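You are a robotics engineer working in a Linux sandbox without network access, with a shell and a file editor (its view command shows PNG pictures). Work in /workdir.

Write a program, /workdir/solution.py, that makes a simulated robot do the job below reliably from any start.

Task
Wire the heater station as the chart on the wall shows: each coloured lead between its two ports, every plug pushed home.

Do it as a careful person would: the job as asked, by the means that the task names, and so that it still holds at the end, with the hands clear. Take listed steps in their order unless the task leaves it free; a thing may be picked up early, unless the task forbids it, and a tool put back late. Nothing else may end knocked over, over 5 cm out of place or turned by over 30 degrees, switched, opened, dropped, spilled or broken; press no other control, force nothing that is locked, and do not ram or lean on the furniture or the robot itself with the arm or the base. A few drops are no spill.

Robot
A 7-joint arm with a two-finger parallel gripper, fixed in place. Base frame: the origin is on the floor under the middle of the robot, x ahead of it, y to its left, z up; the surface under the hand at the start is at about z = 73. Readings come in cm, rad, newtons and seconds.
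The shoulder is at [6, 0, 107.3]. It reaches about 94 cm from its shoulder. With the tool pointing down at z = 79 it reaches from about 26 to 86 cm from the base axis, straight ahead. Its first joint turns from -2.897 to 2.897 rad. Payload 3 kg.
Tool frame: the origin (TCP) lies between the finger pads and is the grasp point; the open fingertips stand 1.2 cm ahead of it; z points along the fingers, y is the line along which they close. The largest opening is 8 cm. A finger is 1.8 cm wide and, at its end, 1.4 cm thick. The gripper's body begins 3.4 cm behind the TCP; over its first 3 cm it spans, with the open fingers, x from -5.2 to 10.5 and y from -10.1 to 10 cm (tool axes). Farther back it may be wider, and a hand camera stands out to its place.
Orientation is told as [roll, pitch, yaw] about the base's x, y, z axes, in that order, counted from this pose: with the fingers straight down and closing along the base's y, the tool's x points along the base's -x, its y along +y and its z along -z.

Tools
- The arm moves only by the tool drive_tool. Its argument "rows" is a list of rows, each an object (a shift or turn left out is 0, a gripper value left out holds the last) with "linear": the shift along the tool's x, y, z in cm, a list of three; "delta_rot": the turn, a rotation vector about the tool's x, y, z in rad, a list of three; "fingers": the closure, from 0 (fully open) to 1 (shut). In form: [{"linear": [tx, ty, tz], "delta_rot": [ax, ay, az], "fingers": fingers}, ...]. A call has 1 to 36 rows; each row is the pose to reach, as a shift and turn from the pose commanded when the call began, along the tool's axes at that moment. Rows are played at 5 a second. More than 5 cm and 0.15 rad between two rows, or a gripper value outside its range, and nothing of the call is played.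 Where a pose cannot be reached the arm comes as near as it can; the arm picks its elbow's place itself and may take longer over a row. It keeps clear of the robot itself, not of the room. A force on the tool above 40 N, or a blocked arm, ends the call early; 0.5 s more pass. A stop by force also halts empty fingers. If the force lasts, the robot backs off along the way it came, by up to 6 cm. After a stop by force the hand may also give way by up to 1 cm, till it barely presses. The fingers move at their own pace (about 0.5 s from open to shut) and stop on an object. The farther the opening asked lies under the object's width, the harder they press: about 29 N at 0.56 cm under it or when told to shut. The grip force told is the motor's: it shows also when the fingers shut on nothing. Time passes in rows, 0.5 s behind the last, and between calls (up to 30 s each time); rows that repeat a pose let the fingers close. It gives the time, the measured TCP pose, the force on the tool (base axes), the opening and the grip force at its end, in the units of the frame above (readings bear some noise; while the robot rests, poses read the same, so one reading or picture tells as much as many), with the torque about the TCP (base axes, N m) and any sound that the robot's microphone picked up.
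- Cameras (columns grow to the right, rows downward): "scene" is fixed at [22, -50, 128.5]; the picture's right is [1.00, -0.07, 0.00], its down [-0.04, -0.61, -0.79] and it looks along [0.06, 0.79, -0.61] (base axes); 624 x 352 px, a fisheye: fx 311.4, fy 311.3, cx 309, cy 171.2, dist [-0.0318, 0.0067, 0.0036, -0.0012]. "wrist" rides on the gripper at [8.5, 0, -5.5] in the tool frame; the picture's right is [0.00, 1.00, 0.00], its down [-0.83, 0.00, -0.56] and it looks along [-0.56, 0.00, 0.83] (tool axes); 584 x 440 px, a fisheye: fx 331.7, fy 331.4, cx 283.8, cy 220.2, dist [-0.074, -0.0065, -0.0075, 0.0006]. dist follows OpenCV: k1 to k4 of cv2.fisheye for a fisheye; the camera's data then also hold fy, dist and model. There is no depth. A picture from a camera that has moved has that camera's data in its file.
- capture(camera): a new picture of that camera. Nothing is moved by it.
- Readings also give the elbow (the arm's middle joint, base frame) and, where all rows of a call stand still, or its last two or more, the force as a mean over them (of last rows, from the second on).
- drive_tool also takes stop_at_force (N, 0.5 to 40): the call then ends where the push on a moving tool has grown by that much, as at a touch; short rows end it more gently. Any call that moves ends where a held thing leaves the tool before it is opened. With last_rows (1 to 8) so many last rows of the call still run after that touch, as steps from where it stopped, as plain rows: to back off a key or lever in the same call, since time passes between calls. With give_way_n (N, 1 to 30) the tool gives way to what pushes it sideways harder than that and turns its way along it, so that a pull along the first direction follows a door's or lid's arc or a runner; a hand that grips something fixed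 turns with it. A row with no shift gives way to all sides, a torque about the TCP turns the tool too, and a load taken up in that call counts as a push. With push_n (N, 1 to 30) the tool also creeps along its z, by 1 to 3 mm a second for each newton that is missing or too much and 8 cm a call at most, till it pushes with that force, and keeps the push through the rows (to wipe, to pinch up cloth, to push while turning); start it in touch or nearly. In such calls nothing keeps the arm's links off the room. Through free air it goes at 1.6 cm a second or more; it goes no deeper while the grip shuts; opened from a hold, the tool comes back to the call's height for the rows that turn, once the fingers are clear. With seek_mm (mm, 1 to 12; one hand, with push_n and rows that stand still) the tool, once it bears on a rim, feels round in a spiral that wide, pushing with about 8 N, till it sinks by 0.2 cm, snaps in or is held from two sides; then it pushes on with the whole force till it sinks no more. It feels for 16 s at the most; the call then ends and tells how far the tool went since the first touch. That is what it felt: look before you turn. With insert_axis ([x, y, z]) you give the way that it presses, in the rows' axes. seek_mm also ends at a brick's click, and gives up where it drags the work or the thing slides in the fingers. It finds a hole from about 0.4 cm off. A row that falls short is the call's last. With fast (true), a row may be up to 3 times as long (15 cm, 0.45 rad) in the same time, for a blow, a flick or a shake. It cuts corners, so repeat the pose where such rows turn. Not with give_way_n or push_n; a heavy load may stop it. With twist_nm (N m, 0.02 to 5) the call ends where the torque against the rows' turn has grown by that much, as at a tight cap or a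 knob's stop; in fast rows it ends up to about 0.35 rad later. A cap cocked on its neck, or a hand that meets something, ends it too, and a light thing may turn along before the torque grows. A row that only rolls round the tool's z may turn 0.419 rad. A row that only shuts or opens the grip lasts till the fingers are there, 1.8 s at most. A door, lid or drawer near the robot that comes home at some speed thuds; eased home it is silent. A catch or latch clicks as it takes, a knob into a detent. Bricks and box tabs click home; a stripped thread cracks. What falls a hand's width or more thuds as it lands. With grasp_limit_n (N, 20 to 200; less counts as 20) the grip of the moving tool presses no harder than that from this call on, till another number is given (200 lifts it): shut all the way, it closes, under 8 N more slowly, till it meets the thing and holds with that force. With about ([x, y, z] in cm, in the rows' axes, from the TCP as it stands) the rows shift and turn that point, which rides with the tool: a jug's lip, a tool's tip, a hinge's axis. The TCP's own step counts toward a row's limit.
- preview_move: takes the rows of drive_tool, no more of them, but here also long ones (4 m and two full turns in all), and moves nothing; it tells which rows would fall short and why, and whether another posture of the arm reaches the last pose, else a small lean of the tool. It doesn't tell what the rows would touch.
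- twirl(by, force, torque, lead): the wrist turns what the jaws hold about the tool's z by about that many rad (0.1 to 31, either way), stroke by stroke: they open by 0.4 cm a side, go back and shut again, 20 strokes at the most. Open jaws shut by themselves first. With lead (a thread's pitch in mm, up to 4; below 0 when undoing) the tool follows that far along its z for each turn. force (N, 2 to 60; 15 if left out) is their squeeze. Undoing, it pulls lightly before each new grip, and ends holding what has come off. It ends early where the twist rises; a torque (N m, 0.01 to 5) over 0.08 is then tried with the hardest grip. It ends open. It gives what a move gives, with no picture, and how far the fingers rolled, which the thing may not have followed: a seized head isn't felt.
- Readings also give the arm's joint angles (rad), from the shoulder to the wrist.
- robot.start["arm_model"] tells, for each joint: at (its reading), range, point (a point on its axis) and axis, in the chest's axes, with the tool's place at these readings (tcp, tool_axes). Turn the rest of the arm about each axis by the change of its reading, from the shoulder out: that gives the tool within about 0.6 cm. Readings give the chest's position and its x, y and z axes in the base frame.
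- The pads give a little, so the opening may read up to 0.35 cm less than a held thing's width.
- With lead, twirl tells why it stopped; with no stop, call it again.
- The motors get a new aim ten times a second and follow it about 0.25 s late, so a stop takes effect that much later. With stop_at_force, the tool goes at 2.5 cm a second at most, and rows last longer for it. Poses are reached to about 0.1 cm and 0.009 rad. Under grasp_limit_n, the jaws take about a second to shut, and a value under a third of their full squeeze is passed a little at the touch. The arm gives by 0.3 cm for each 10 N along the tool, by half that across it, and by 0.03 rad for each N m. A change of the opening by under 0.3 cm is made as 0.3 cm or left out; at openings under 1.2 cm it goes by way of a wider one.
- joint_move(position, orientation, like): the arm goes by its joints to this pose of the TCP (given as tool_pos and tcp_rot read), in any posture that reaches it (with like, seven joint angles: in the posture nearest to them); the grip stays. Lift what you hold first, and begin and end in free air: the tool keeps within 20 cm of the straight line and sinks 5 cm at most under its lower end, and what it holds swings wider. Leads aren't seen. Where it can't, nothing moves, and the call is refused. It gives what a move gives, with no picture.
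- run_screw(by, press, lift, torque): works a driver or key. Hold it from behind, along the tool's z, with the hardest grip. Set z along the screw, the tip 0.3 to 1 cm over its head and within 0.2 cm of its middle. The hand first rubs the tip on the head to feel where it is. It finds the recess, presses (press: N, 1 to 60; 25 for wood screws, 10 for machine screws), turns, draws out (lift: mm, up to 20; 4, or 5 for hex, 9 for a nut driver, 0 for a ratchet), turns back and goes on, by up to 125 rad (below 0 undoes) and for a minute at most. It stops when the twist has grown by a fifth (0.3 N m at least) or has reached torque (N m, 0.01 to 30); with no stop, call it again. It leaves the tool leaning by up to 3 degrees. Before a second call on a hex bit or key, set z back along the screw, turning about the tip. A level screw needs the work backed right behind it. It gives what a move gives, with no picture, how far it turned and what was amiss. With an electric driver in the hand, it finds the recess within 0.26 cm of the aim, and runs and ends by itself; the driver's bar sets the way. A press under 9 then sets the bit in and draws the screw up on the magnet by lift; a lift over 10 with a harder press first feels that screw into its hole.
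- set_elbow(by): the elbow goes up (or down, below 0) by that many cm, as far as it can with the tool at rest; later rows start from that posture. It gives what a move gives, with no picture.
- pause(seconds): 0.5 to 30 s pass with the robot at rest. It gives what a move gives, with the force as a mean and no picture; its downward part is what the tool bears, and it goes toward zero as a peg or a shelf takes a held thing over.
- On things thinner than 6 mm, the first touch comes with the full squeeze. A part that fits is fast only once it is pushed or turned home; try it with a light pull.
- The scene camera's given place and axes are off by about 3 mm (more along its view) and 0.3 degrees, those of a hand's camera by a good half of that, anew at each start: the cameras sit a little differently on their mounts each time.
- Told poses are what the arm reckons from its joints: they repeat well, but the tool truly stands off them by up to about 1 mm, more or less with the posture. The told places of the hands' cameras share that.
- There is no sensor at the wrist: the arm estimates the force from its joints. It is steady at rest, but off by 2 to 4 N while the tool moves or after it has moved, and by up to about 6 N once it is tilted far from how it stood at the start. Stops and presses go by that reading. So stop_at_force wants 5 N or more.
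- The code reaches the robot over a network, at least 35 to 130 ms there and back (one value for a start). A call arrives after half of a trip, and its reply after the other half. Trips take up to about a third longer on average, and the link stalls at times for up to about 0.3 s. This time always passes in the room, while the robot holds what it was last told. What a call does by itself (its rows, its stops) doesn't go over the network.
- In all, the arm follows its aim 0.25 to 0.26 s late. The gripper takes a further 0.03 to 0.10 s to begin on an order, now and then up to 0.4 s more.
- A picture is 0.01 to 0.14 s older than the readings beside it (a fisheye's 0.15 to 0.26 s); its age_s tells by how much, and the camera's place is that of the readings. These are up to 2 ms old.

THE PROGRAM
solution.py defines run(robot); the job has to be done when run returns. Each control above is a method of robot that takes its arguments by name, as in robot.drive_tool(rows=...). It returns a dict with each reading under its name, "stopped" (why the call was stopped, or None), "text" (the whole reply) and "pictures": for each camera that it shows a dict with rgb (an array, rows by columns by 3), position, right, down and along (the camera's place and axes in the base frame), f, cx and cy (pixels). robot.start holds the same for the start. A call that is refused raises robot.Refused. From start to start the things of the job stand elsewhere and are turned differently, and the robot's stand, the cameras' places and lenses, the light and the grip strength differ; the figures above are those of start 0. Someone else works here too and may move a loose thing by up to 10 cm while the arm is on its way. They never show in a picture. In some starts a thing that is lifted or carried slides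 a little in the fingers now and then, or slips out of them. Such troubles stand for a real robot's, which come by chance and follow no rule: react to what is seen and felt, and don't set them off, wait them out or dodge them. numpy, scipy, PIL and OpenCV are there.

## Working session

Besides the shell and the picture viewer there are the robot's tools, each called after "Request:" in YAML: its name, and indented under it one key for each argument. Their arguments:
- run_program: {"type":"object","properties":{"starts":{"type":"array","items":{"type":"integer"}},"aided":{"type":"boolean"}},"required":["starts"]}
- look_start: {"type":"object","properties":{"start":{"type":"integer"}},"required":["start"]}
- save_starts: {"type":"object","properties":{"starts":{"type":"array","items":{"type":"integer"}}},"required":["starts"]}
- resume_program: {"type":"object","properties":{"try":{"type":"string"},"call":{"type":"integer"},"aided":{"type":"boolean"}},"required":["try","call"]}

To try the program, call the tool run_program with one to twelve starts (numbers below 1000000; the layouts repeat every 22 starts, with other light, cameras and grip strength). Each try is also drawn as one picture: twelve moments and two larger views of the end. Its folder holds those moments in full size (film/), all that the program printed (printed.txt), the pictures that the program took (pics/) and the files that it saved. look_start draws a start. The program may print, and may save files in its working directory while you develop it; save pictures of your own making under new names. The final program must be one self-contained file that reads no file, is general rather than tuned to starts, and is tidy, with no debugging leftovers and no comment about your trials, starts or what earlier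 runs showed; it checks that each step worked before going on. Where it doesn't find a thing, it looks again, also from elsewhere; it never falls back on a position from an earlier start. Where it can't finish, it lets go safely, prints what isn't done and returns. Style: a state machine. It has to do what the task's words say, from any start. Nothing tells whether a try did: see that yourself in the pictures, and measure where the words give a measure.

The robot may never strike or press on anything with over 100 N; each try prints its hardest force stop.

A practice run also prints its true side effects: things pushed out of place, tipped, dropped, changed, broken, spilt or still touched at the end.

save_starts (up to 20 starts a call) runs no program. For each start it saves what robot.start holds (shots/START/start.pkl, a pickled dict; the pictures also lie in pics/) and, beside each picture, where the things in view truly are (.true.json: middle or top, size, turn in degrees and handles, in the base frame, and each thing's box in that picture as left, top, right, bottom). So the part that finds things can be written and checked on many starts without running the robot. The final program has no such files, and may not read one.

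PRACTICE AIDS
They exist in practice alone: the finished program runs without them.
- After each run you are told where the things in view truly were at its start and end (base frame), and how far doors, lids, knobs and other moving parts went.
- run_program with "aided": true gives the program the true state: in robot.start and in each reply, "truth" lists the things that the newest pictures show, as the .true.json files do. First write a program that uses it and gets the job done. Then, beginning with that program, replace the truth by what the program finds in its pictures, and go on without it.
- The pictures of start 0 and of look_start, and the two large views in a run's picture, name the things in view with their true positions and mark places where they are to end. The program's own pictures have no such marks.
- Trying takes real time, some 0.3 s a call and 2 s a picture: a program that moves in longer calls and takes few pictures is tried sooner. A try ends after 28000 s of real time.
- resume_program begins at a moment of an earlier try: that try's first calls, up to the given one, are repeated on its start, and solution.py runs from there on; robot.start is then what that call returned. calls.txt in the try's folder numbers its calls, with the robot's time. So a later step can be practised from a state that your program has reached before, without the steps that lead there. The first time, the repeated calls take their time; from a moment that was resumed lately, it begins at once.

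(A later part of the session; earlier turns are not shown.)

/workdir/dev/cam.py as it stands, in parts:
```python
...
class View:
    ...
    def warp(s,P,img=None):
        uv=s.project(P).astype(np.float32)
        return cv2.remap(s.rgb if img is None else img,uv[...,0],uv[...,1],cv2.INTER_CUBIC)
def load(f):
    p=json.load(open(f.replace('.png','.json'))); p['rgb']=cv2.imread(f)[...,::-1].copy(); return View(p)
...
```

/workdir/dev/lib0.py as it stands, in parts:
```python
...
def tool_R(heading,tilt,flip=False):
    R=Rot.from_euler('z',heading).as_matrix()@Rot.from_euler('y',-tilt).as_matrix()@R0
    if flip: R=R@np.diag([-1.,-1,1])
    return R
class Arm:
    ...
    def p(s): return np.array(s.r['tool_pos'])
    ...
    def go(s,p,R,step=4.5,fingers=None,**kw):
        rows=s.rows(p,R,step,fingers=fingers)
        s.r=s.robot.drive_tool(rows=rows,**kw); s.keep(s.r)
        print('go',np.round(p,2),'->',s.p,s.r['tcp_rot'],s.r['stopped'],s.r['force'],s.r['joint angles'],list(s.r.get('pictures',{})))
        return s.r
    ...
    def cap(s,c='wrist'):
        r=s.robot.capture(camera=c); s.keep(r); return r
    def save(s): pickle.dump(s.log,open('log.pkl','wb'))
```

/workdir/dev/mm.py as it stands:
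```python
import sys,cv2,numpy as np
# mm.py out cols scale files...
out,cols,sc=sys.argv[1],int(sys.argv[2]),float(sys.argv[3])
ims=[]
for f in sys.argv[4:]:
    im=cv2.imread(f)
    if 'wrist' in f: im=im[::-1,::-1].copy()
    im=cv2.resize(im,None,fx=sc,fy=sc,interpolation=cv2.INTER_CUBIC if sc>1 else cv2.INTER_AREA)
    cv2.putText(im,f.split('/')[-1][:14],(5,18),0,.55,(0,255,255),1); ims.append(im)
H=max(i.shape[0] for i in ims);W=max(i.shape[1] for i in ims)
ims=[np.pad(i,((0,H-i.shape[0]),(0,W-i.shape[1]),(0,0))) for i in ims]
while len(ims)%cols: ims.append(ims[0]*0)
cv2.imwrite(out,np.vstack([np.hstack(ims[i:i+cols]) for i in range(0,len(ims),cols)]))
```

View /workdir/dev/a.png

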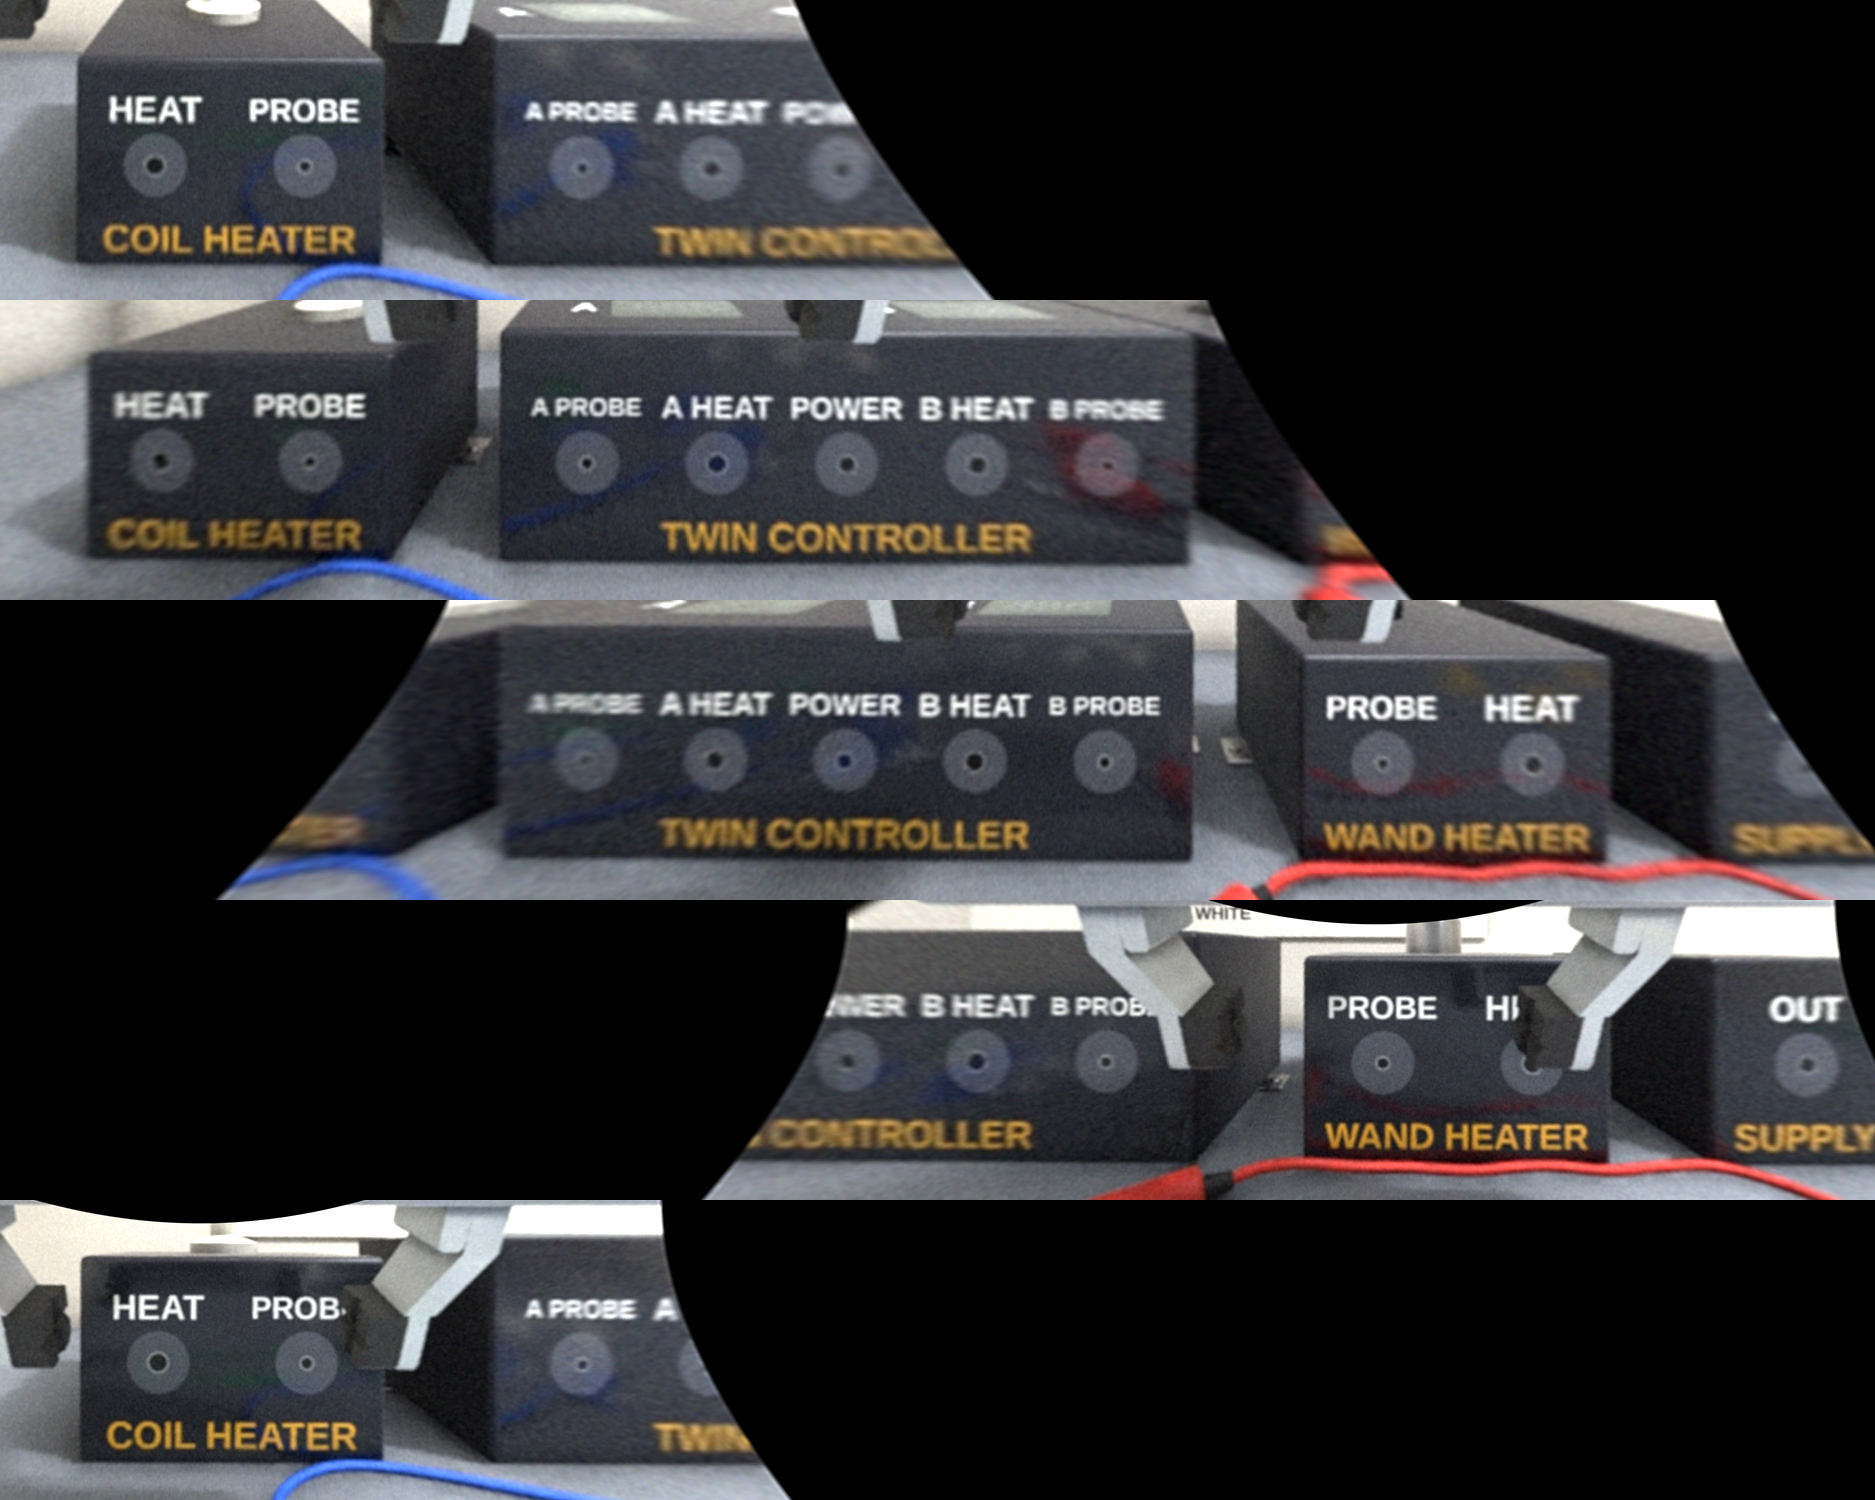

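View /workdir/dev/b.png

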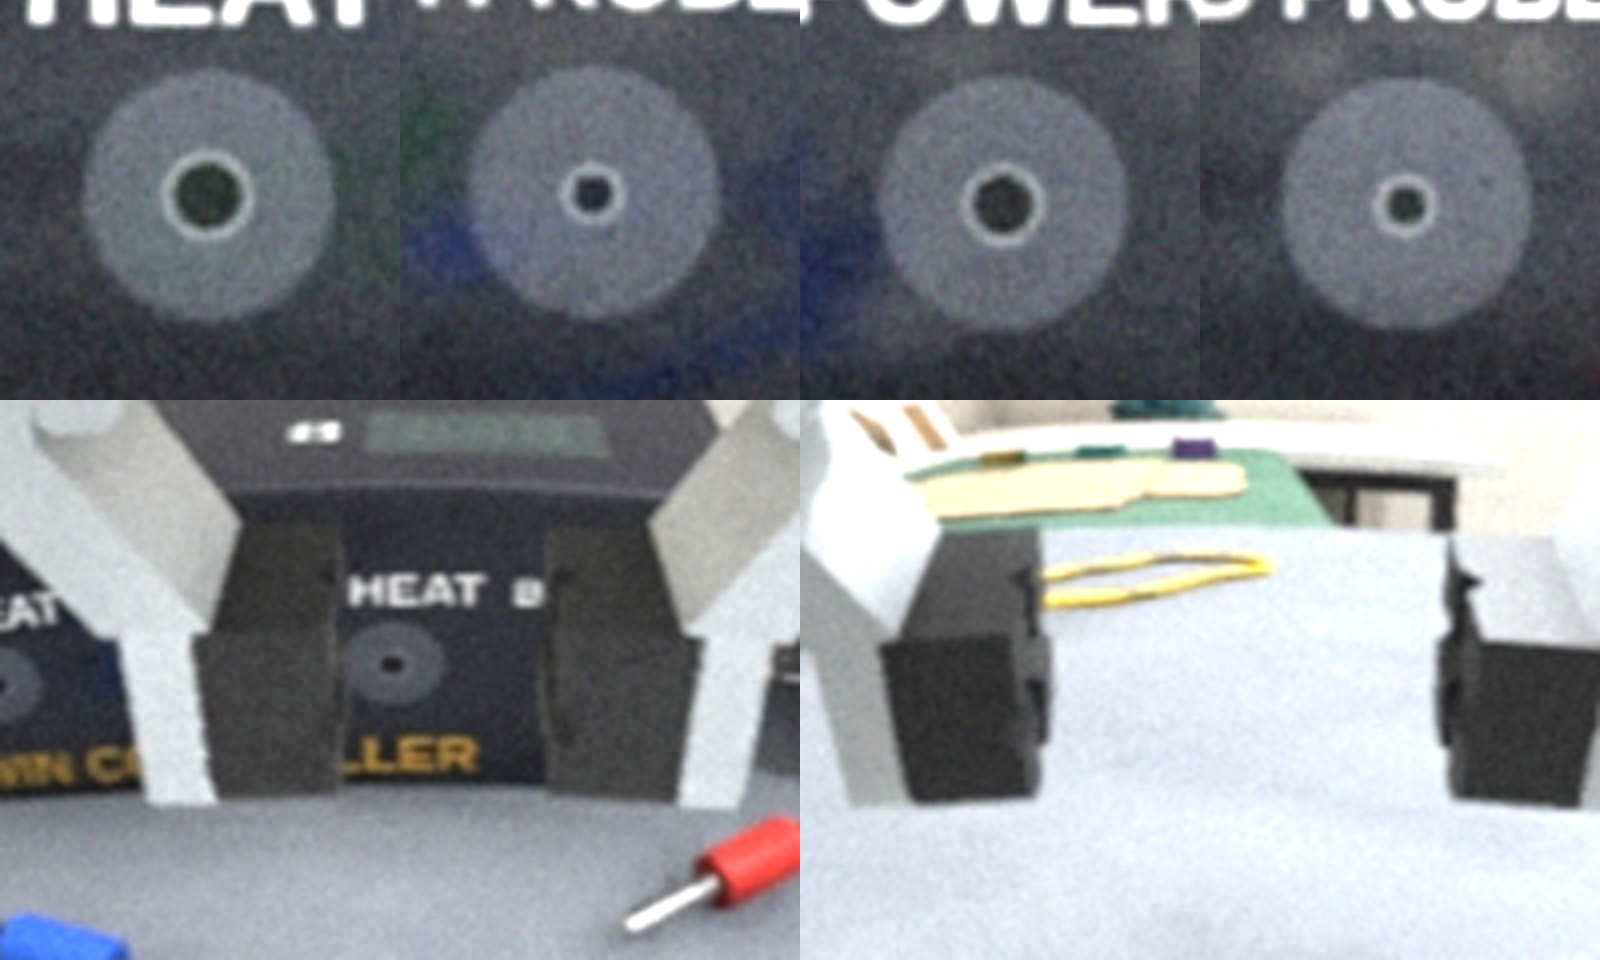

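```bash
cd /workdir; cat dev/lib0.py > solution.py; cat >> solution.py <<'E'
def run(robot):
    a=Arm(robot); d=np.radians
    pickle.dump(robot.start,open('start.pkl','wb'))
    a.go([50,-25,100],tool_R(0,0))
    a.go([66,-41,100],tool_R(d(-71),0),fingers=0.8); a.cap('scene')
    a.go([66,-41,100],tool_R(d(19),0),fingers=0.8); a.cap('scene')
    a.go([66,-41,100],tool_R(d(109),0),fingers=0.8); a.cap('scene')
    a.go([60,-20,100],tool_R(d(0),0),fingers=1); a.cap()
    for t,z in ((20,78.3),(20,75.2),(10,78.3),(0,75.2),(25,78.3),(28,77)):
        a.go([70,-8,88],tool_R(0,d(t)))
        a.go([74,-8.5,88],tool_R(0,d(t)))
        a.go([73.5,-8.5,z],tool_R(0,d(t)))
        a.go([80,-8.5,z],tool_R(0,d(t)),step=0.3,stop_at_force=6); print('TOUCH',t,z,79.75-a.p[0],a.r['force'],a.r['ft_torque'])
        a.go([73.5,-8.5,z],tool_R(0,d(t)))
    a.go([70,-8,88],tool_R(0,0))
    for t in (0,20,25,30,35):
        a.go([50,-30,82],tool_R(0,d(t)))
        a.go([50,-30,77.5],tool_R(0,d(t)))
        a.go([50,-30,73],tool_R(0,d(t)),step=0.15,stop_at_force=6); print('TABLE',t,a.p[2]-73,a.r['force'],a.r['ft_torque'])
        a.go([50,-30,82],tool_R(0,d(t)))
    a.save()
E
```

```text
(no output)
```

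Request:
run_program:
  starts: [2]

```text
start 2: the program ran to its end; ended at 104 s after 60 calls; force stops 2, the hardest at 40 N; side effects: none; picture: runs/005_start2/film.png
truly, at the start (base frame, cm): red lead middle [77.2, -31.0, 73.3]; red plug middle [71.9, -19.9, 73.8], turned 32.0 degrees; red plug middle [75.7, -17.1, 73.8], turned -63.0 degrees; yellow lead middle [59.0, -50.6, 73.3]; yellow plug middle [63.0, -40.8, 73.6], turned -97.0 degrees; yellow plug middle [66.9, -43.5, 73.6], turned 172.0 degrees; blue lead middle [74.6, 11.5, 73.4]; blue plug middle [67.9, -0.3, 73.8], turned -38.0 degrees; blue plug middle [72.3, -2.1, 73.8], turned -33.0 degrees; green lead middle [68.1, 19.6, 73.3]; green plug middle [65.0, 9.5, 73.6], turned -127.0 degrees; green plug middle [69.8, 9.2, 73.6], turned -83.0 degrees; white lead middle [52.6, -0.4, 73.3]; white plug middle [53.4, -16.2, 73.7], turned -150.0 degrees; white plug middle [58.1, -15.2, 73.7], turned 4.0 degrees
truly, at the end (base frame, cm): red lead middle [77.2, -31.0, 73.3]; red plug middle [71.9, -19.9, 73.8], turned 32.0 degrees; red plug middle [75.7, -17.1, 73.8], turned -63.0 degrees; yellow lead middle [59.0, -50.6, 73.3]; yellow plug middle [63.0, -40.8, 73.6], turned -97.0 degrees; yellow plug middle [66.9, -43.5, 73.6], turned 172.0 degrees; blue lead middle [74.6, 11.5, 73.4]; blue plug middle [67.9, -0.3, 73.8], turned -38.0 degrees; blue plug middle [72.3, -2.1, 73.8], turned -33.0 degrees; green lead middle [68.1, 19.6, 73.3]; green plug middle [65.0, 9.5, 73.6], turned -127.0 degrees; green plug middle [69.8, 9.2, 73.6], turned -83.0 degrees; white lead middle [52.6, -0.4, 73.3]; white plug middle [53.4, -16.2, 73.7], turned -150.0 degrees; white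 plug middle [58.1, -15.2, 73.7], turned 4.0 degrees
 -> [ 49.87 -29.94  82.04] [-0.004, -0.346, -0.006] None [-0.7, 0.6, -1.0] [-0.372, 0.394, -0.148, 2.34, 1.134, 0.237, -1.583] []
go [ 50 -30  82] -> [ 50.06 -29.95  81.99] [-0.007, -0.441, 0.004] None [0.2, 1.0, -1.4] [-0.482, 0.398, -0.038, 2.314, 1.415, 0.223, -1.881] []
go [ 50.  -30.   77.5] -> [ 50.03 -30.07  77.46] [0.003, -0.434, 0.0] None [-1.1, 1.1, -2.2] [-0.515, 0.524, -0.005, 2.236, 1.573, 0.216, -2.051] []
go [ 50 -30  73] -> [ 50.   -30.    74.53] [0.003, -0.434, 0.0] stopped in row 22: the force on the tool changed by as much as was asked; the commanded pose now lies on the row's line, as far along as the tool got [-0.3, 1.2, -2.0] [-0.522, 0.607, 0.002, 2.18, 1.691, 0.215, -2.175] []
TABLE 25 1.5300000000000011 [-0.3, 1.2, -2.0] [-0.15, -0.31, 0.32]
go [ 50 -30  82] -> [ 49.97 -29.97  82.03] [0.005, -0.434, -0.002] None [0.2, 1.6, -1.6] [-0.48, 0.393, -0.045, 2.32, 1.375, 0.236, -1.843] []
go [ 50 -30  82] -> [ 50.08 -30.02  81.99] [-0.004, -0.529, 0.004] None [-1.6, 0.6, -1.3] [-0.541, 0.396, 0.002, 2.299, 1.642, 0.262, -2.126] []
go [ 50.  -30.   77.5] -> [ 50.   -30.06  77.41] [0.0, -0.526, 0.002] None [-0.3, 1.6, -1.7] [-0.543, 0.524, -0.002, 2.225, 1.806, 0.272, -2.3] []
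go [ 50 -30  73] -> [ 49.92 -29.99  74.57] [0.002, -0.524, 0.002] stopped in row 22: the force on the tool passed its limit at 40 N (the readings are from after the stop); the commanded pose is now the measured one [-0.5, 0.9, -1.0] [-0.534, 0.6, -0.017, 2.18, 1.897, 0.29, -2.395] []
TABLE 30 1.5699999999999932 [-0.5, 0.9, -1.0] [-0.13, -0.19, 0.01]
go [ 50 -30  82] -> [ 50.02 -29.98  81.99] [0.002, -0.522, 0.0] None [-0.7, 0.9, -2.2] [-0.529, 0.396, -0.01, 2.302, 1.623, 0.265, -2.101] []
go [ 50 -30  82] -> [ 50.05 -30.02  81.92] [-0.007, -0.613, 0.007] None [-1.3, 1.4, -1.7] [-0.555, 0.396, -0.01, 2.295, 1.834, 0.326, -2.33] []
go [ 50.  -30.   77.5] -> [ 50.02 -30.01  77.55] [0.003, -0.611, -0.007] None [-1.3, 1.2, -2.0] [-0.546, 0.513, -0.03, 2.236, 1.967, 0.356, -2.461] []
go [ 50 -30  73] -> [ 49.96 -30.    74.56] [0.003, -0.609, -0.009] stopped in row 23: the force on the tool changed by as much as was asked; the commanded pose now lies on the row's line, as far along as the tool got [-2.7, 2.1, 0.6] [-0.532, 0.595, -0.051, 2.192, 2.042, 0.382, -2.539] []
TABLE 35 1.5600000000000023 [-2.7, 2.1, 0.6] [-0.18, -0.28, 0.15]
go [ 50 -30  82] -> [ 50.03 -29.9   81.97] [-0.005, -0.614, 0.005] None [-1.6, 1.4, -2.5] [-0.531, 0.393, -0.033, 2.3, 1.84, 0.332, -2.327] []
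```

```bash
cd /workdir; grep -E "^TOUCH|^TABLE" -B1 runs/005_start2/printed.txt | cut -c1-260; P=runs/005_start2/pics; python3 dev/mm.py dev/a.png 2 1.5 $(ls $P/*_scene.png | tail -3)  $(ls $P/*_wrist.png | tail -1)
```

```text
go [80.  -8.5 78.3] -> [78.56 -8.46 78.37] [-0.003, -0.349, 0.004] stopped in row 19: the force on the tool changed by as much as was asked; the commanded pose now lies on the row's line, as far along as the tool got [-1.3, 0.0, -1.2] [0.192, 0.899, -0.312, 1.
TOUCH 20 78.3 1.1899999999999977 [-1.3, 0.0, -1.2] [0.02, -0.3, -0.09]
--
go [80.  -8.5 75.2] -> [76.48 -8.47 75.19] [-0.003, -0.353, 0.002] stopped in row 12: the force on the tool changed by as much as was asked; the commanded pose now lies on the row's line, as far along as the tool got [-1.7, 1.2, -1.4] [0.145, 0.915, -0.237, 1.
TOUCH 20 75.2 3.269999999999996 [-1.7, 1.2, -1.4] [-0.12, -0.29, 0.06]
--
go [80.  -8.5 78.3] -> [78.72 -8.57 78.25] [-0.004, -0.173, -0.002] stopped in row 20: the force on the tool changed by as much as was asked; the commanded pose now lies on the row's line, as far along as the tool got [-0.3, 1.1, -0.5] [0.209, 0.942, -0.386, 1
TOUCH 10 78.3 1.0300000000000011 [-0.3, 1.1, -0.5] [-0.17, -0.15, 0.06]
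--
go [80.  -8.5 75.2] -> [74.64 -8.53 75.22] [0.0, -0.009, 0.002] stopped in row 6: the force on the tool changed by as much as was asked; the commanded pose now lies on the row's line, as far along as the tool got [-1.2, 0.0, -0.5] [0.213, 0.951, -0.393, 1.555,
TOUCH 0 75.2 5.109999999999999 [-1.2, 0.0, -0.5] [-0.1, -0.34, -0.04]
--
go [80.  -8.5 78.3] -> [78.48 -8.53 78.15] [0.002, -0.435, -0.005] stopped in row 19: the force on the tool changed by as much as was asked; the commanded pose now lies on the row's line, as far along as the tool got [-0.7, 0.5, -2.4] [0.093, 0.878, -0.176, 1.
TOUCH 25 78.3 1.269999999999996 [-0.7, 0.5, -2.4] [-0.16, -0.14, -0.1]
--
go [80.  -8.5 77. ] -> [78.45 -8.48 77.  ] [0.0, -0.489, -0.002] stopped in row 19: the force on the tool changed by as much as was asked; the commanded pose now lies on the row's line, as far along as the tool got [-2.3, 2.0, -0.9] [0.019, 0.901, -0.073, 1.68
TOUCH 28 77 1.2999999999999972 [-2.3, 2.0, -0.9] [-0.2, -0.09, 0.01]
--
go [ 50 -30  73] -> [ 50.04 -30.02  74.27] [0.002, -0.002, 0.0] stopped in row 25: the force on the tool passed its limit at 40 N (the readings are from after the stop); the commanded pose is now the measured one [0.1, -0.3, 0.5] [-0.126, 0.66, -0.4, 2.187, 0.
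TABLE 0 1.269999999999996 [0.1, -0.3, 0.5] [-0.01, -0.03, 0.18]
--
go [ 50 -30  73] -> [ 50.03 -30.02  74.49] [0.009, -0.347, 0.0] stopped in row 23: the force on the tool changed by as much as was asked; the commanded pose now lies on the row's line, as far along as the tool got [-0.1, 1.7, -0.3] [-0.478, 0.607, -0.028, 2.20
TABLE 20 1.4899999999999949 [-0.1, 1.7, -0.3] [0.03, -0.15, 0.22]
--
go [ 50 -30  73] -> [ 50.   -30.    74.53] [0.003, -0.434, 0.0] stopped in row 22: the force on the tool changed by as much as was asked; the commanded pose now lies on the row's line, as far along as the tool got [-0.3, 1.2, -2.0] [-0.522, 0.607, 0.002, 2.18,
TABLE 25 1.5300000000000011 [-0.3, 1.2, -2.0] [-0.15, -0.31, 0.32]
--
go [ 50 -30  73] -> [ 49.92 -29.99  74.57] [0.002, -0.524, 0.002] stopped in row 22: the force on the tool passed its limit at 40 N (the readings are from after the stop); the commanded pose is now the measured one [-0.5, 0.9, -1.0] [-0.534, 0.6, -0.017, 2.18,
TABLE 30 1.5699999999999932 [-0.5, 0.9, -1.0] [-0.13, -0.19, 0.01]
--
go [ 50 -30  73] -> [ 49.96 -30.    74.56] [0.003, -0.609, -0.009] stopped in row 23: the force on the tool changed by as much as was asked; the commanded pose now lies on the row's line, as far along as the tool got [-2.7, 2.1, 0.6] [-0.532, 0.595, -0.051, 2.
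TABLE 35 1.5600000000000023 [-2.7, 2.1, 0.6] [-0.18, -0.28, 0.15]
```

View /workdir/dev/a.png

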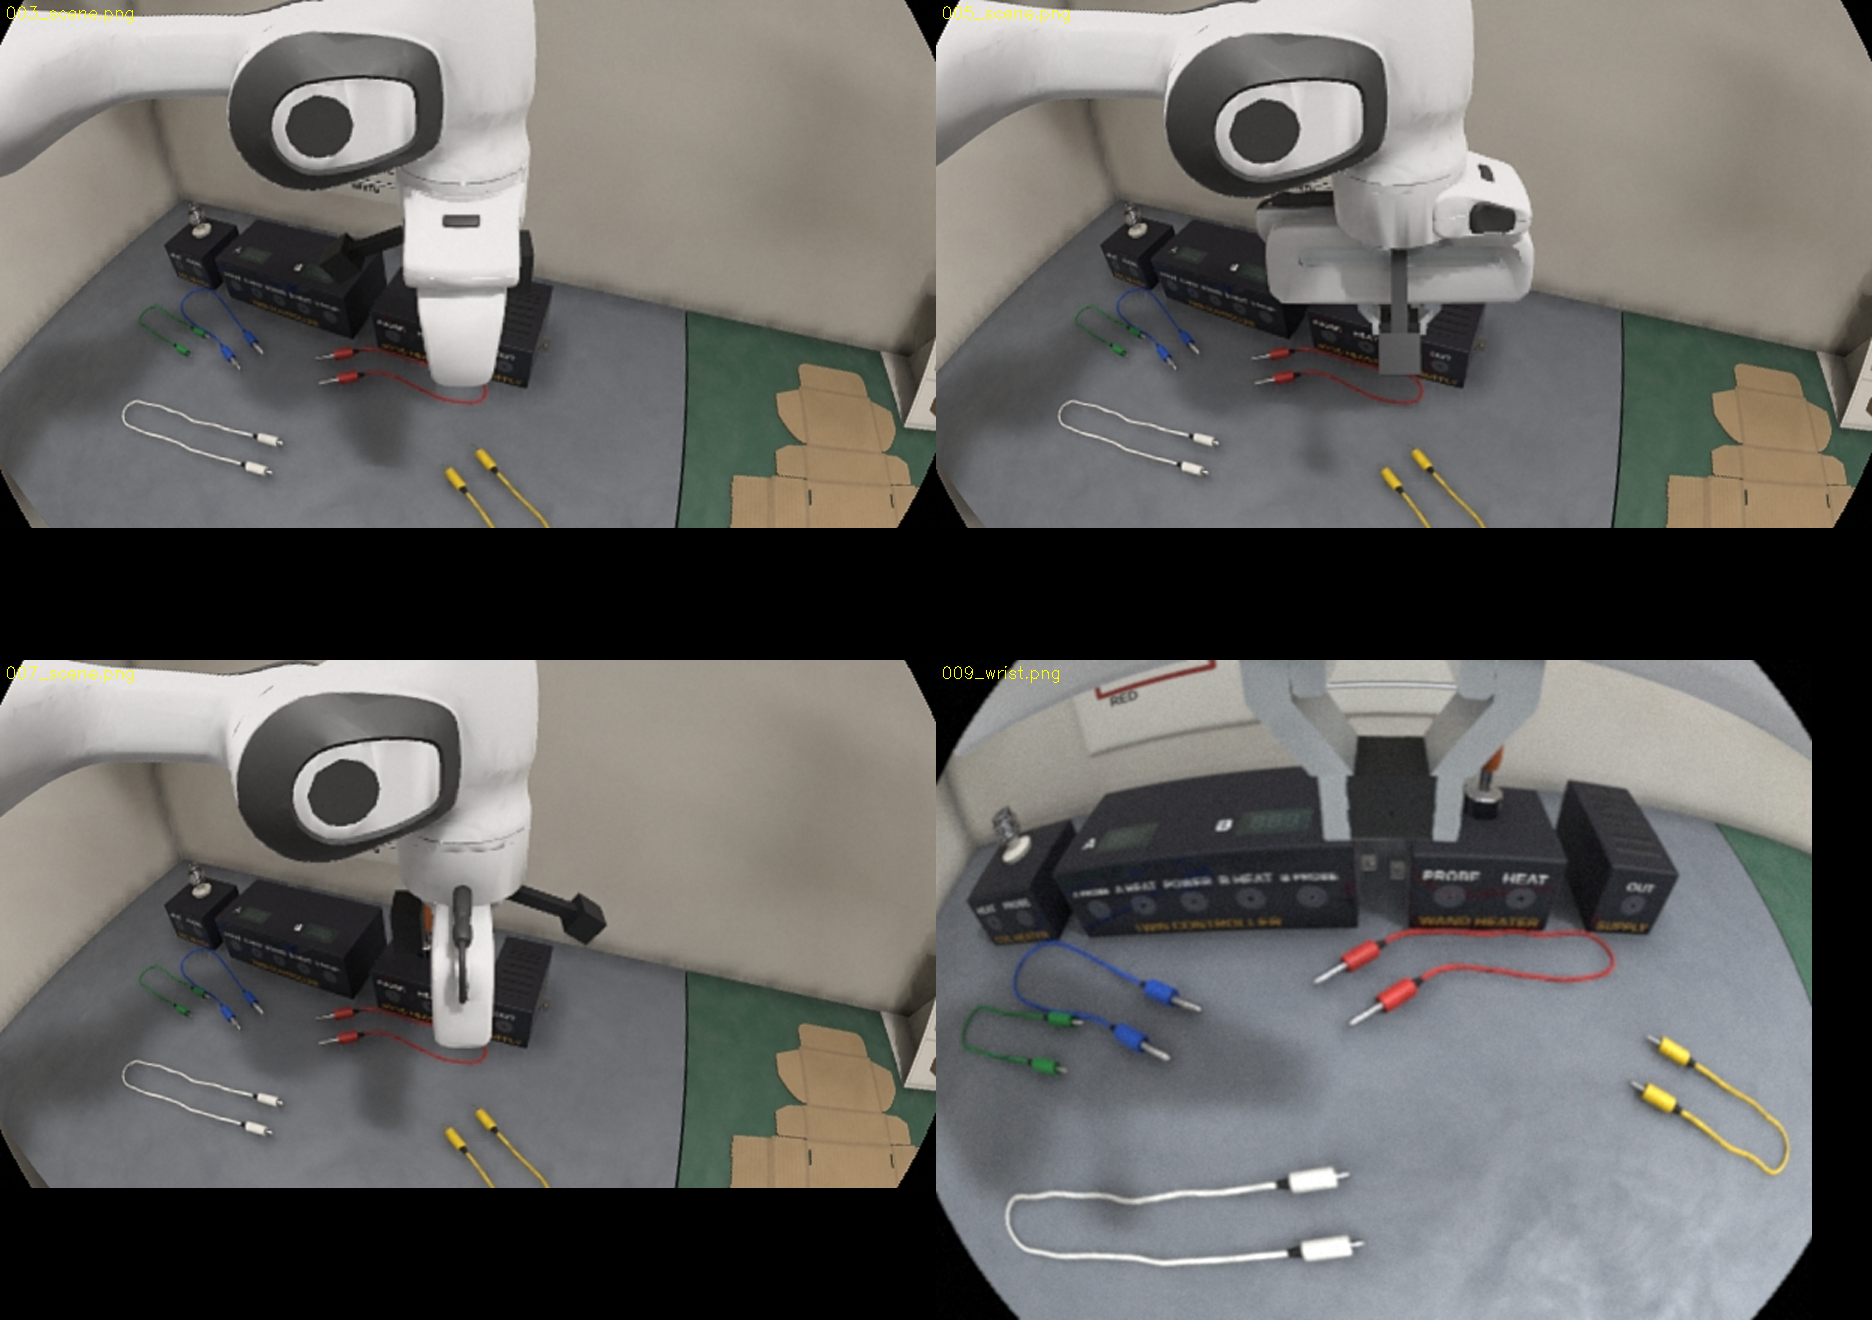

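```bash
cd /workdir; cat dev/lib0.py > solution.py; cat >> solution.py <<'E'
def run(robot):
    a=Arm(robot); d=np.radians
    import builtins
    pr=builtins.print; builtins.print=lambda *a,**k:None
    for y in (-28,0,26):
        a.go([54,y,104],tool_R(0,d(-8)),fingers=0); a.cap()
    a.go([68,5,102],tool_R(0,d(45))); a.cap()
    for y in (16,-4,-26):
        a.go([70,y,85],tool_R(0,d(15))); a.cap()
    builtins.print=pr
    a.save()
E
python3 - <<'E'
import pickle,json
for s in range(22):
    d=pickle.load(open(f'/workdir/shots/{s}/start.pkl','rb'));p=d['pictures']['wrist']
    print(p['cx'],p['cy'],p['fy'],sorted({t['foot_top_z'][0] for t in json.load(open(f'/workdir/shots/{s}/pics/000_wrist.true.json'))['things'] if 'plug' in t['name']}),end='; ')
E
```

```text
283.8 220.2 331.4 [72.9, 73.0]; 283.8 220.2 331.4 [72.9, 73.0]; 283.8 220.2 331.4 [73.0]; 283.8 220.2 331.4 [73.0]; 283.8 220.2 331.4 [72.9, 73.0]; 283.8 220.2 331.4 [72.9, 73.0]; 283.8 220.2 331.4 [73.0]; 283.8 220.2 331.4 [72.9, 73.0]; 283.8 220.2 331.4 [73.0]; 283.8 220.2 331.4 [73.0]; 283.8 220.2 331.4 [72.9, 73.0]; 283.8 220.2 331.4 [73.0]; 283.8 220.2 331.4 [72.9, 73.0]; 283.8 220.2 331.4 [73.0]; 283.8 220.2 331.4 [73.0]; 283.8 220.2 331.4 [73.0]; 283.8 220.2 331.4 [72.9, 73.0]; 283.8 220.2 331.4 [72.9, 73.0]; 283.8 220.2 331.4 [72.9, 73.0]; 283.8 220.2 331.4 [73.0]; 283.8 220.2 331.4 [73.0]; 283.8 220.2 331.4 [72.9, 73.0]; 
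```

Request:
run_program:
  starts: [0,1,4,5]
  aided: true

```text
start 0: the program ran to its end; ended at 14 s after 14 calls; force stops 0; side effects: none; picture: runs/006_start0/film.png
truly, at the start (base frame, cm): red lead middle [76.4, -14.3, 73.3]; red plug middle [73.3, -0.9, 73.8], turned -3.0 degrees; red plug middle [78.1, -0.5, 73.8], turned -155.0 degrees; yellow lead middle [61.3, -36.3, 73.3]; yellow plug middle [59.1, -26.0, 73.6], turned -64.0 degrees; yellow plug middle [63.9, -26.1, 73.6], turned -154.0 degrees; blue lead middle [71.2, 23.2, 73.3]; blue plug middle [74.0, 9.7, 73.8], turned -127.0 degrees; blue plug middle [78.4, 11.5, 73.8], turned 17.0 degrees; green lead middle [63.4, 45.3, 73.3]; green plug middle [67.8, 35.7, 73.6], turned -100.0 degrees; green plug middle [71.6, 38.7, 73.6], turned -107.0 degrees; white lead middle [48.9, 0.4, 73.3]; white plug middle [54.1, -14.5, 73.7], turned -134.0 degrees; white plug middle [58.3, -12.3, 73.7], turned 20.0 degrees
truly, at the end (base frame, cm): red lead middle [76.4, -14.3, 73.3]; red plug middle [73.3, -0.9, 73.8], turned -3.0 degrees; red plug middle [78.1, -0.5, 73.8], turned -155.0 degrees; yellow lead middle [61.3, -36.3, 73.3]; yellow plug middle [59.1, -26.0, 73.6], turned -64.0 degrees; yellow plug middle [63.9, -26.1, 73.6], turned -154.0 degrees; blue lead middle [71.2, 23.2, 73.3]; blue plug middle [74.0, 9.7, 73.8], turned -127.0 degrees; blue plug middle [78.4, 11.5, 73.8], turned 17.0 degrees; green lead middle [63.4, 45.3, 73.3]; white lead middle [48.9, 0.4, 73.3]; white plug middle [54.1, -14.5, 73.7], turned -134.0 degrees; white plug middle [58.3, -12.3, 73.7], turned 20.0 degrees

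start 1: the program ran to its end; ended at 15 s after 14 calls; force stops 0; side effects: none; picture: runs/006_start1/film.png
truly, at the start (base frame, cm): red lead middle [67.0, -27.2, 73.3]; red plug middle [72.4, -14.4, 73.8], turned -42.0 degrees; red plug middle [76.4, -17.0, 73.8], turned -67.0 degrees; yellow lead middle [48.4, -37.0, 73.3]; yellow plug middle [52.6, -27.2, 73.6], turned -99.0 degrees; yellow plug middle [56.4, -30.1, 73.6], turned 171.0 degrees; blue lead middle [64.8, 6.8, 73.4]; blue plug middle [65.3, -7.0, 73.8], turned 8.0 degrees; blue plug middle [70.0, -6.0, 73.8], turned -165.0 degrees; green lead middle [66.7, 22.8, 73.3]; green plug middle [65.1, 12.2, 73.7], turned 81.0 degrees; green plug middle [69.6, 12.7, 73.6], turned -166.0 degrees; white lead middle [58.7, 10.6, 73.4]; white plug middle [49.5, -2.6, 73.7], turned 154.0 degrees; white plug middle [53.9, -4.1, 73.7], turned 155.0 degrees
truly, at the end (base frame, cm): red lead middle [67.0, -27.2, 73.3]; red plug middle [72.4, -14.4, 73.8], turned -42.0 degrees; red plug middle [76.4, -17.0, 73.8], turned -67.0 degrees; yellow lead middle [48.4, -37.0, 73.3]; yellow plug middle [52.6, -27.2, 73.6], turned -99.0 degrees; yellow plug middle [56.4, -30.1, 73.6], turned 171.0 degrees; blue lead middle [64.8, 6.8, 73.4]; blue plug middle [65.3, -7.0, 73.8], turned 8.0 degrees; blue plug middle [70.0, -6.0, 73.8], turned -165.0 degrees; green lead middle [66.7, 22.8, 73.3]; green plug middle [65.1, 12.2, 73.7], turned 81.0 degrees; green plug middle [69.6, 12.7, 73.6], turned -166.0 degrees; white lead middle [58.7, 10.6, 73.4]; white plug middle [49.5, -2.6, 73.7], turned 154.0 degrees; white plug middle [53.9, -4.1, 73.7], turned 155.0 degrees

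start 4: the program ran to its end; ended at 16 s after 14 calls; force stops 0; side effects: none; picture: runs/006_start4/film.png
truly, at the start (base frame, cm): red lead middle [72.8, -28.7, 73.3]; red plug middle [69.8, -15.3, 73.8], turned -7.0 degrees; red plug middle [74.6, -15.0, 73.8], turned -32.0 degrees; yellow lead middle [59.3, -43.4, 73.3]; yellow plug middle [52.5, -35.3, 73.6], turned -35.0 degrees; yellow plug middle [56.7, -33.1, 73.6], turned -125.0 degrees; blue lead middle [63.8, 15.5, 73.3]; blue plug middle [66.0, 1.9, 73.8], turned -108.0 degrees; blue plug middle [70.5, 3.4, 73.8], turned -143.0 degrees; green lead middle [60.8, 19.6, 73.6]; green plug middle [52.5, 14.0, 73.6], turned 154.0 degrees; green plug middle [56.5, 9.1, 73.7], turned -11.0 degrees; white lead middle [56.7, -0.3, 73.3]; white plug middle [50.3, -15.1, 73.7], turned -165.0 degrees; white plug middle [55.0, -14.8, 73.7], turned -1.0 degrees
truly, at the end (base frame, cm): red lead middle [72.8, -28.7, 73.3]; red plug middle [69.8, -15.3, 73.8], turned -7.0 degrees; red plug middle [74.6, -15.0, 73.8], turned -32.0 degrees; yellow lead middle [59.3, -43.4, 73.3]; yellow plug middle [52.5, -35.3, 73.6], turned -35.0 degrees; yellow plug middle [56.7, -33.1, 73.6], turned -125.0 degrees; blue lead middle [63.8, 15.5, 73.3]; blue plug middle [66.0, 1.9, 73.8], turned -108.0 degrees; blue plug middle [70.5, 3.4, 73.8], turned -143.0 degrees; green lead middle [60.8, 19.6, 73.6]; white lead middle [56.7, -0.3, 73.3]; white plug middle [50.3, -15.1, 73.7], turned -165.0 degrees; white plug middle [55.0, -14.8, 73.7], turned -1.0 degrees

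start 5: the program ran to its end; ended at 15 s after 14 calls; force stops 0; side effects: none; picture: runs/006_start5/film.png
truly, at the start (base frame, cm): red lead middle [69.5, -30.8, 73.3]; red plug middle [68.4, -16.9, 73.8], turned -16.0 degrees; red plug middle [73.0, -17.9, 73.8], turned -95.0 degrees; yellow lead middle [67.9, -45.9, 73.3]; yellow plug middle [64.8, -35.8, 73.6], turned -69.0 degrees; yellow plug middle [69.6, -35.4, 73.6], turned -148.0 degrees; blue lead middle [70.7, 7.7, 73.4]; blue plug middle [70.5, -5.6, 73.8], turned -170.0 degrees; blue plug middle [74.8, -5.8, 73.8], turned -169.0 degrees; green lead middle [52.0, 21.8, 73.3]; green plug middle [54.9, 11.6, 73.6], turned -108.0 degrees; green plug middle [59.1, 14.0, 73.6], turned -116.0 degrees; white lead middle [60.8, 1.8, 73.4]; white plug middle [49.9, -9.8, 73.7], turned -36.0 degrees; white plug middle [53.9, -12.3, 73.7], turned -36.0 degrees
truly, at the end (base frame, cm): red lead middle [69.5, -30.8, 73.3]; red plug middle [68.4, -16.9, 73.8], turned -16.0 degrees; red plug middle [73.0, -17.9, 73.8], turned -95.0 degrees; yellow lead middle [67.9, -45.9, 73.3]; yellow plug middle [64.8, -35.8, 73.6], turned -69.0 degrees; yellow plug middle [69.6, -35.4, 73.6], turned -148.0 degrees; blue lead middle [70.7, 7.7, 73.4]; blue plug middle [70.5, -5.6, 73.8], turned -170.0 degrees; blue plug middle [74.8, -5.8, 73.8], turned -169.0 degrees; green lead middle [52.0, 21.8, 73.3]; white lead middle [60.8, 1.8, 73.4]; white plug middle [49.9, -9.8, 73.7], turned -36.0 degrees; white plug middle [53.9, -12.3, 73.7], turned -36.0 degrees
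```

```bash
ls /workdir/runs
```

```text
002_start1
004_start2
005_start2
006_start0
006_start1
006_start4
006_start5
```

```bash
cd /workdir/dev; cat > t3.py <<'E'
from cam import *
def L(s): return pickle.load(open(f'../runs/006_start{s}/log.pkl','rb'))
out=[]
for s in (0,1,4,5):
    log=[r for r in L(s) if 'pictures' in r and r['pictures']]
    V=[View(r['pictures']['wrist']) for r in log]
    x,y=np.meshgrid(np.arange(90,32,-0.125),np.arange(58,-60,-0.125),indexing='ij')
    P=np.stack([x,y,np.full_like(x,73.5)],-1)
    best=np.full(x.shape,1e9); im=np.zeros(x.shape+(3,),np.uint8)
    for v in V[:3]:
        dd=np.linalg.norm(P-v.C,axis=-1); w=v.warp(P); m=dd<best; im[m]=w[m]; best[m]=dd[m]
    out.append(im)
save('a.png',np.vstack([np.hstack(out[:2]),np.hstack(out[2:])]))
# plug crops
crops=[]
def crop(v,c,z):
    x,y=np.meshgrid(np.arange(2.5,-2.5,-0.02)+c[0],np.arange(5,-5,-0.02)+c[1],indexing='ij')
    im=v.warp(np.stack([x,y,np.full_like(x,z)],-1)).copy()
    im[-8:,::50]=255; im[-4:,::25]=255; cv2.circle(im,(250,125),2,(255,0,255),-1); return im
R='../runs/004_start2/pics/%03d_wrist.png'
crops=[crop(load(R%23),(69.8,9.2),73.65),crop(load(R%20),(72.3,-2.1),73.8),crop(load(R%35),(58.1,-15.2),73.7),crop(load(R%43),(53.4,-16.2),73.7),crop(load(R%37),(58.1,-15.2),73.7),crop(load(R%35),(71.9,-19.9),73.8)]
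save('b.png',np.vstack([np.hstack(crops[:3]),np.hstack(crops[3:])]))
E
python3 t3.py
```

```text
(no output)
```

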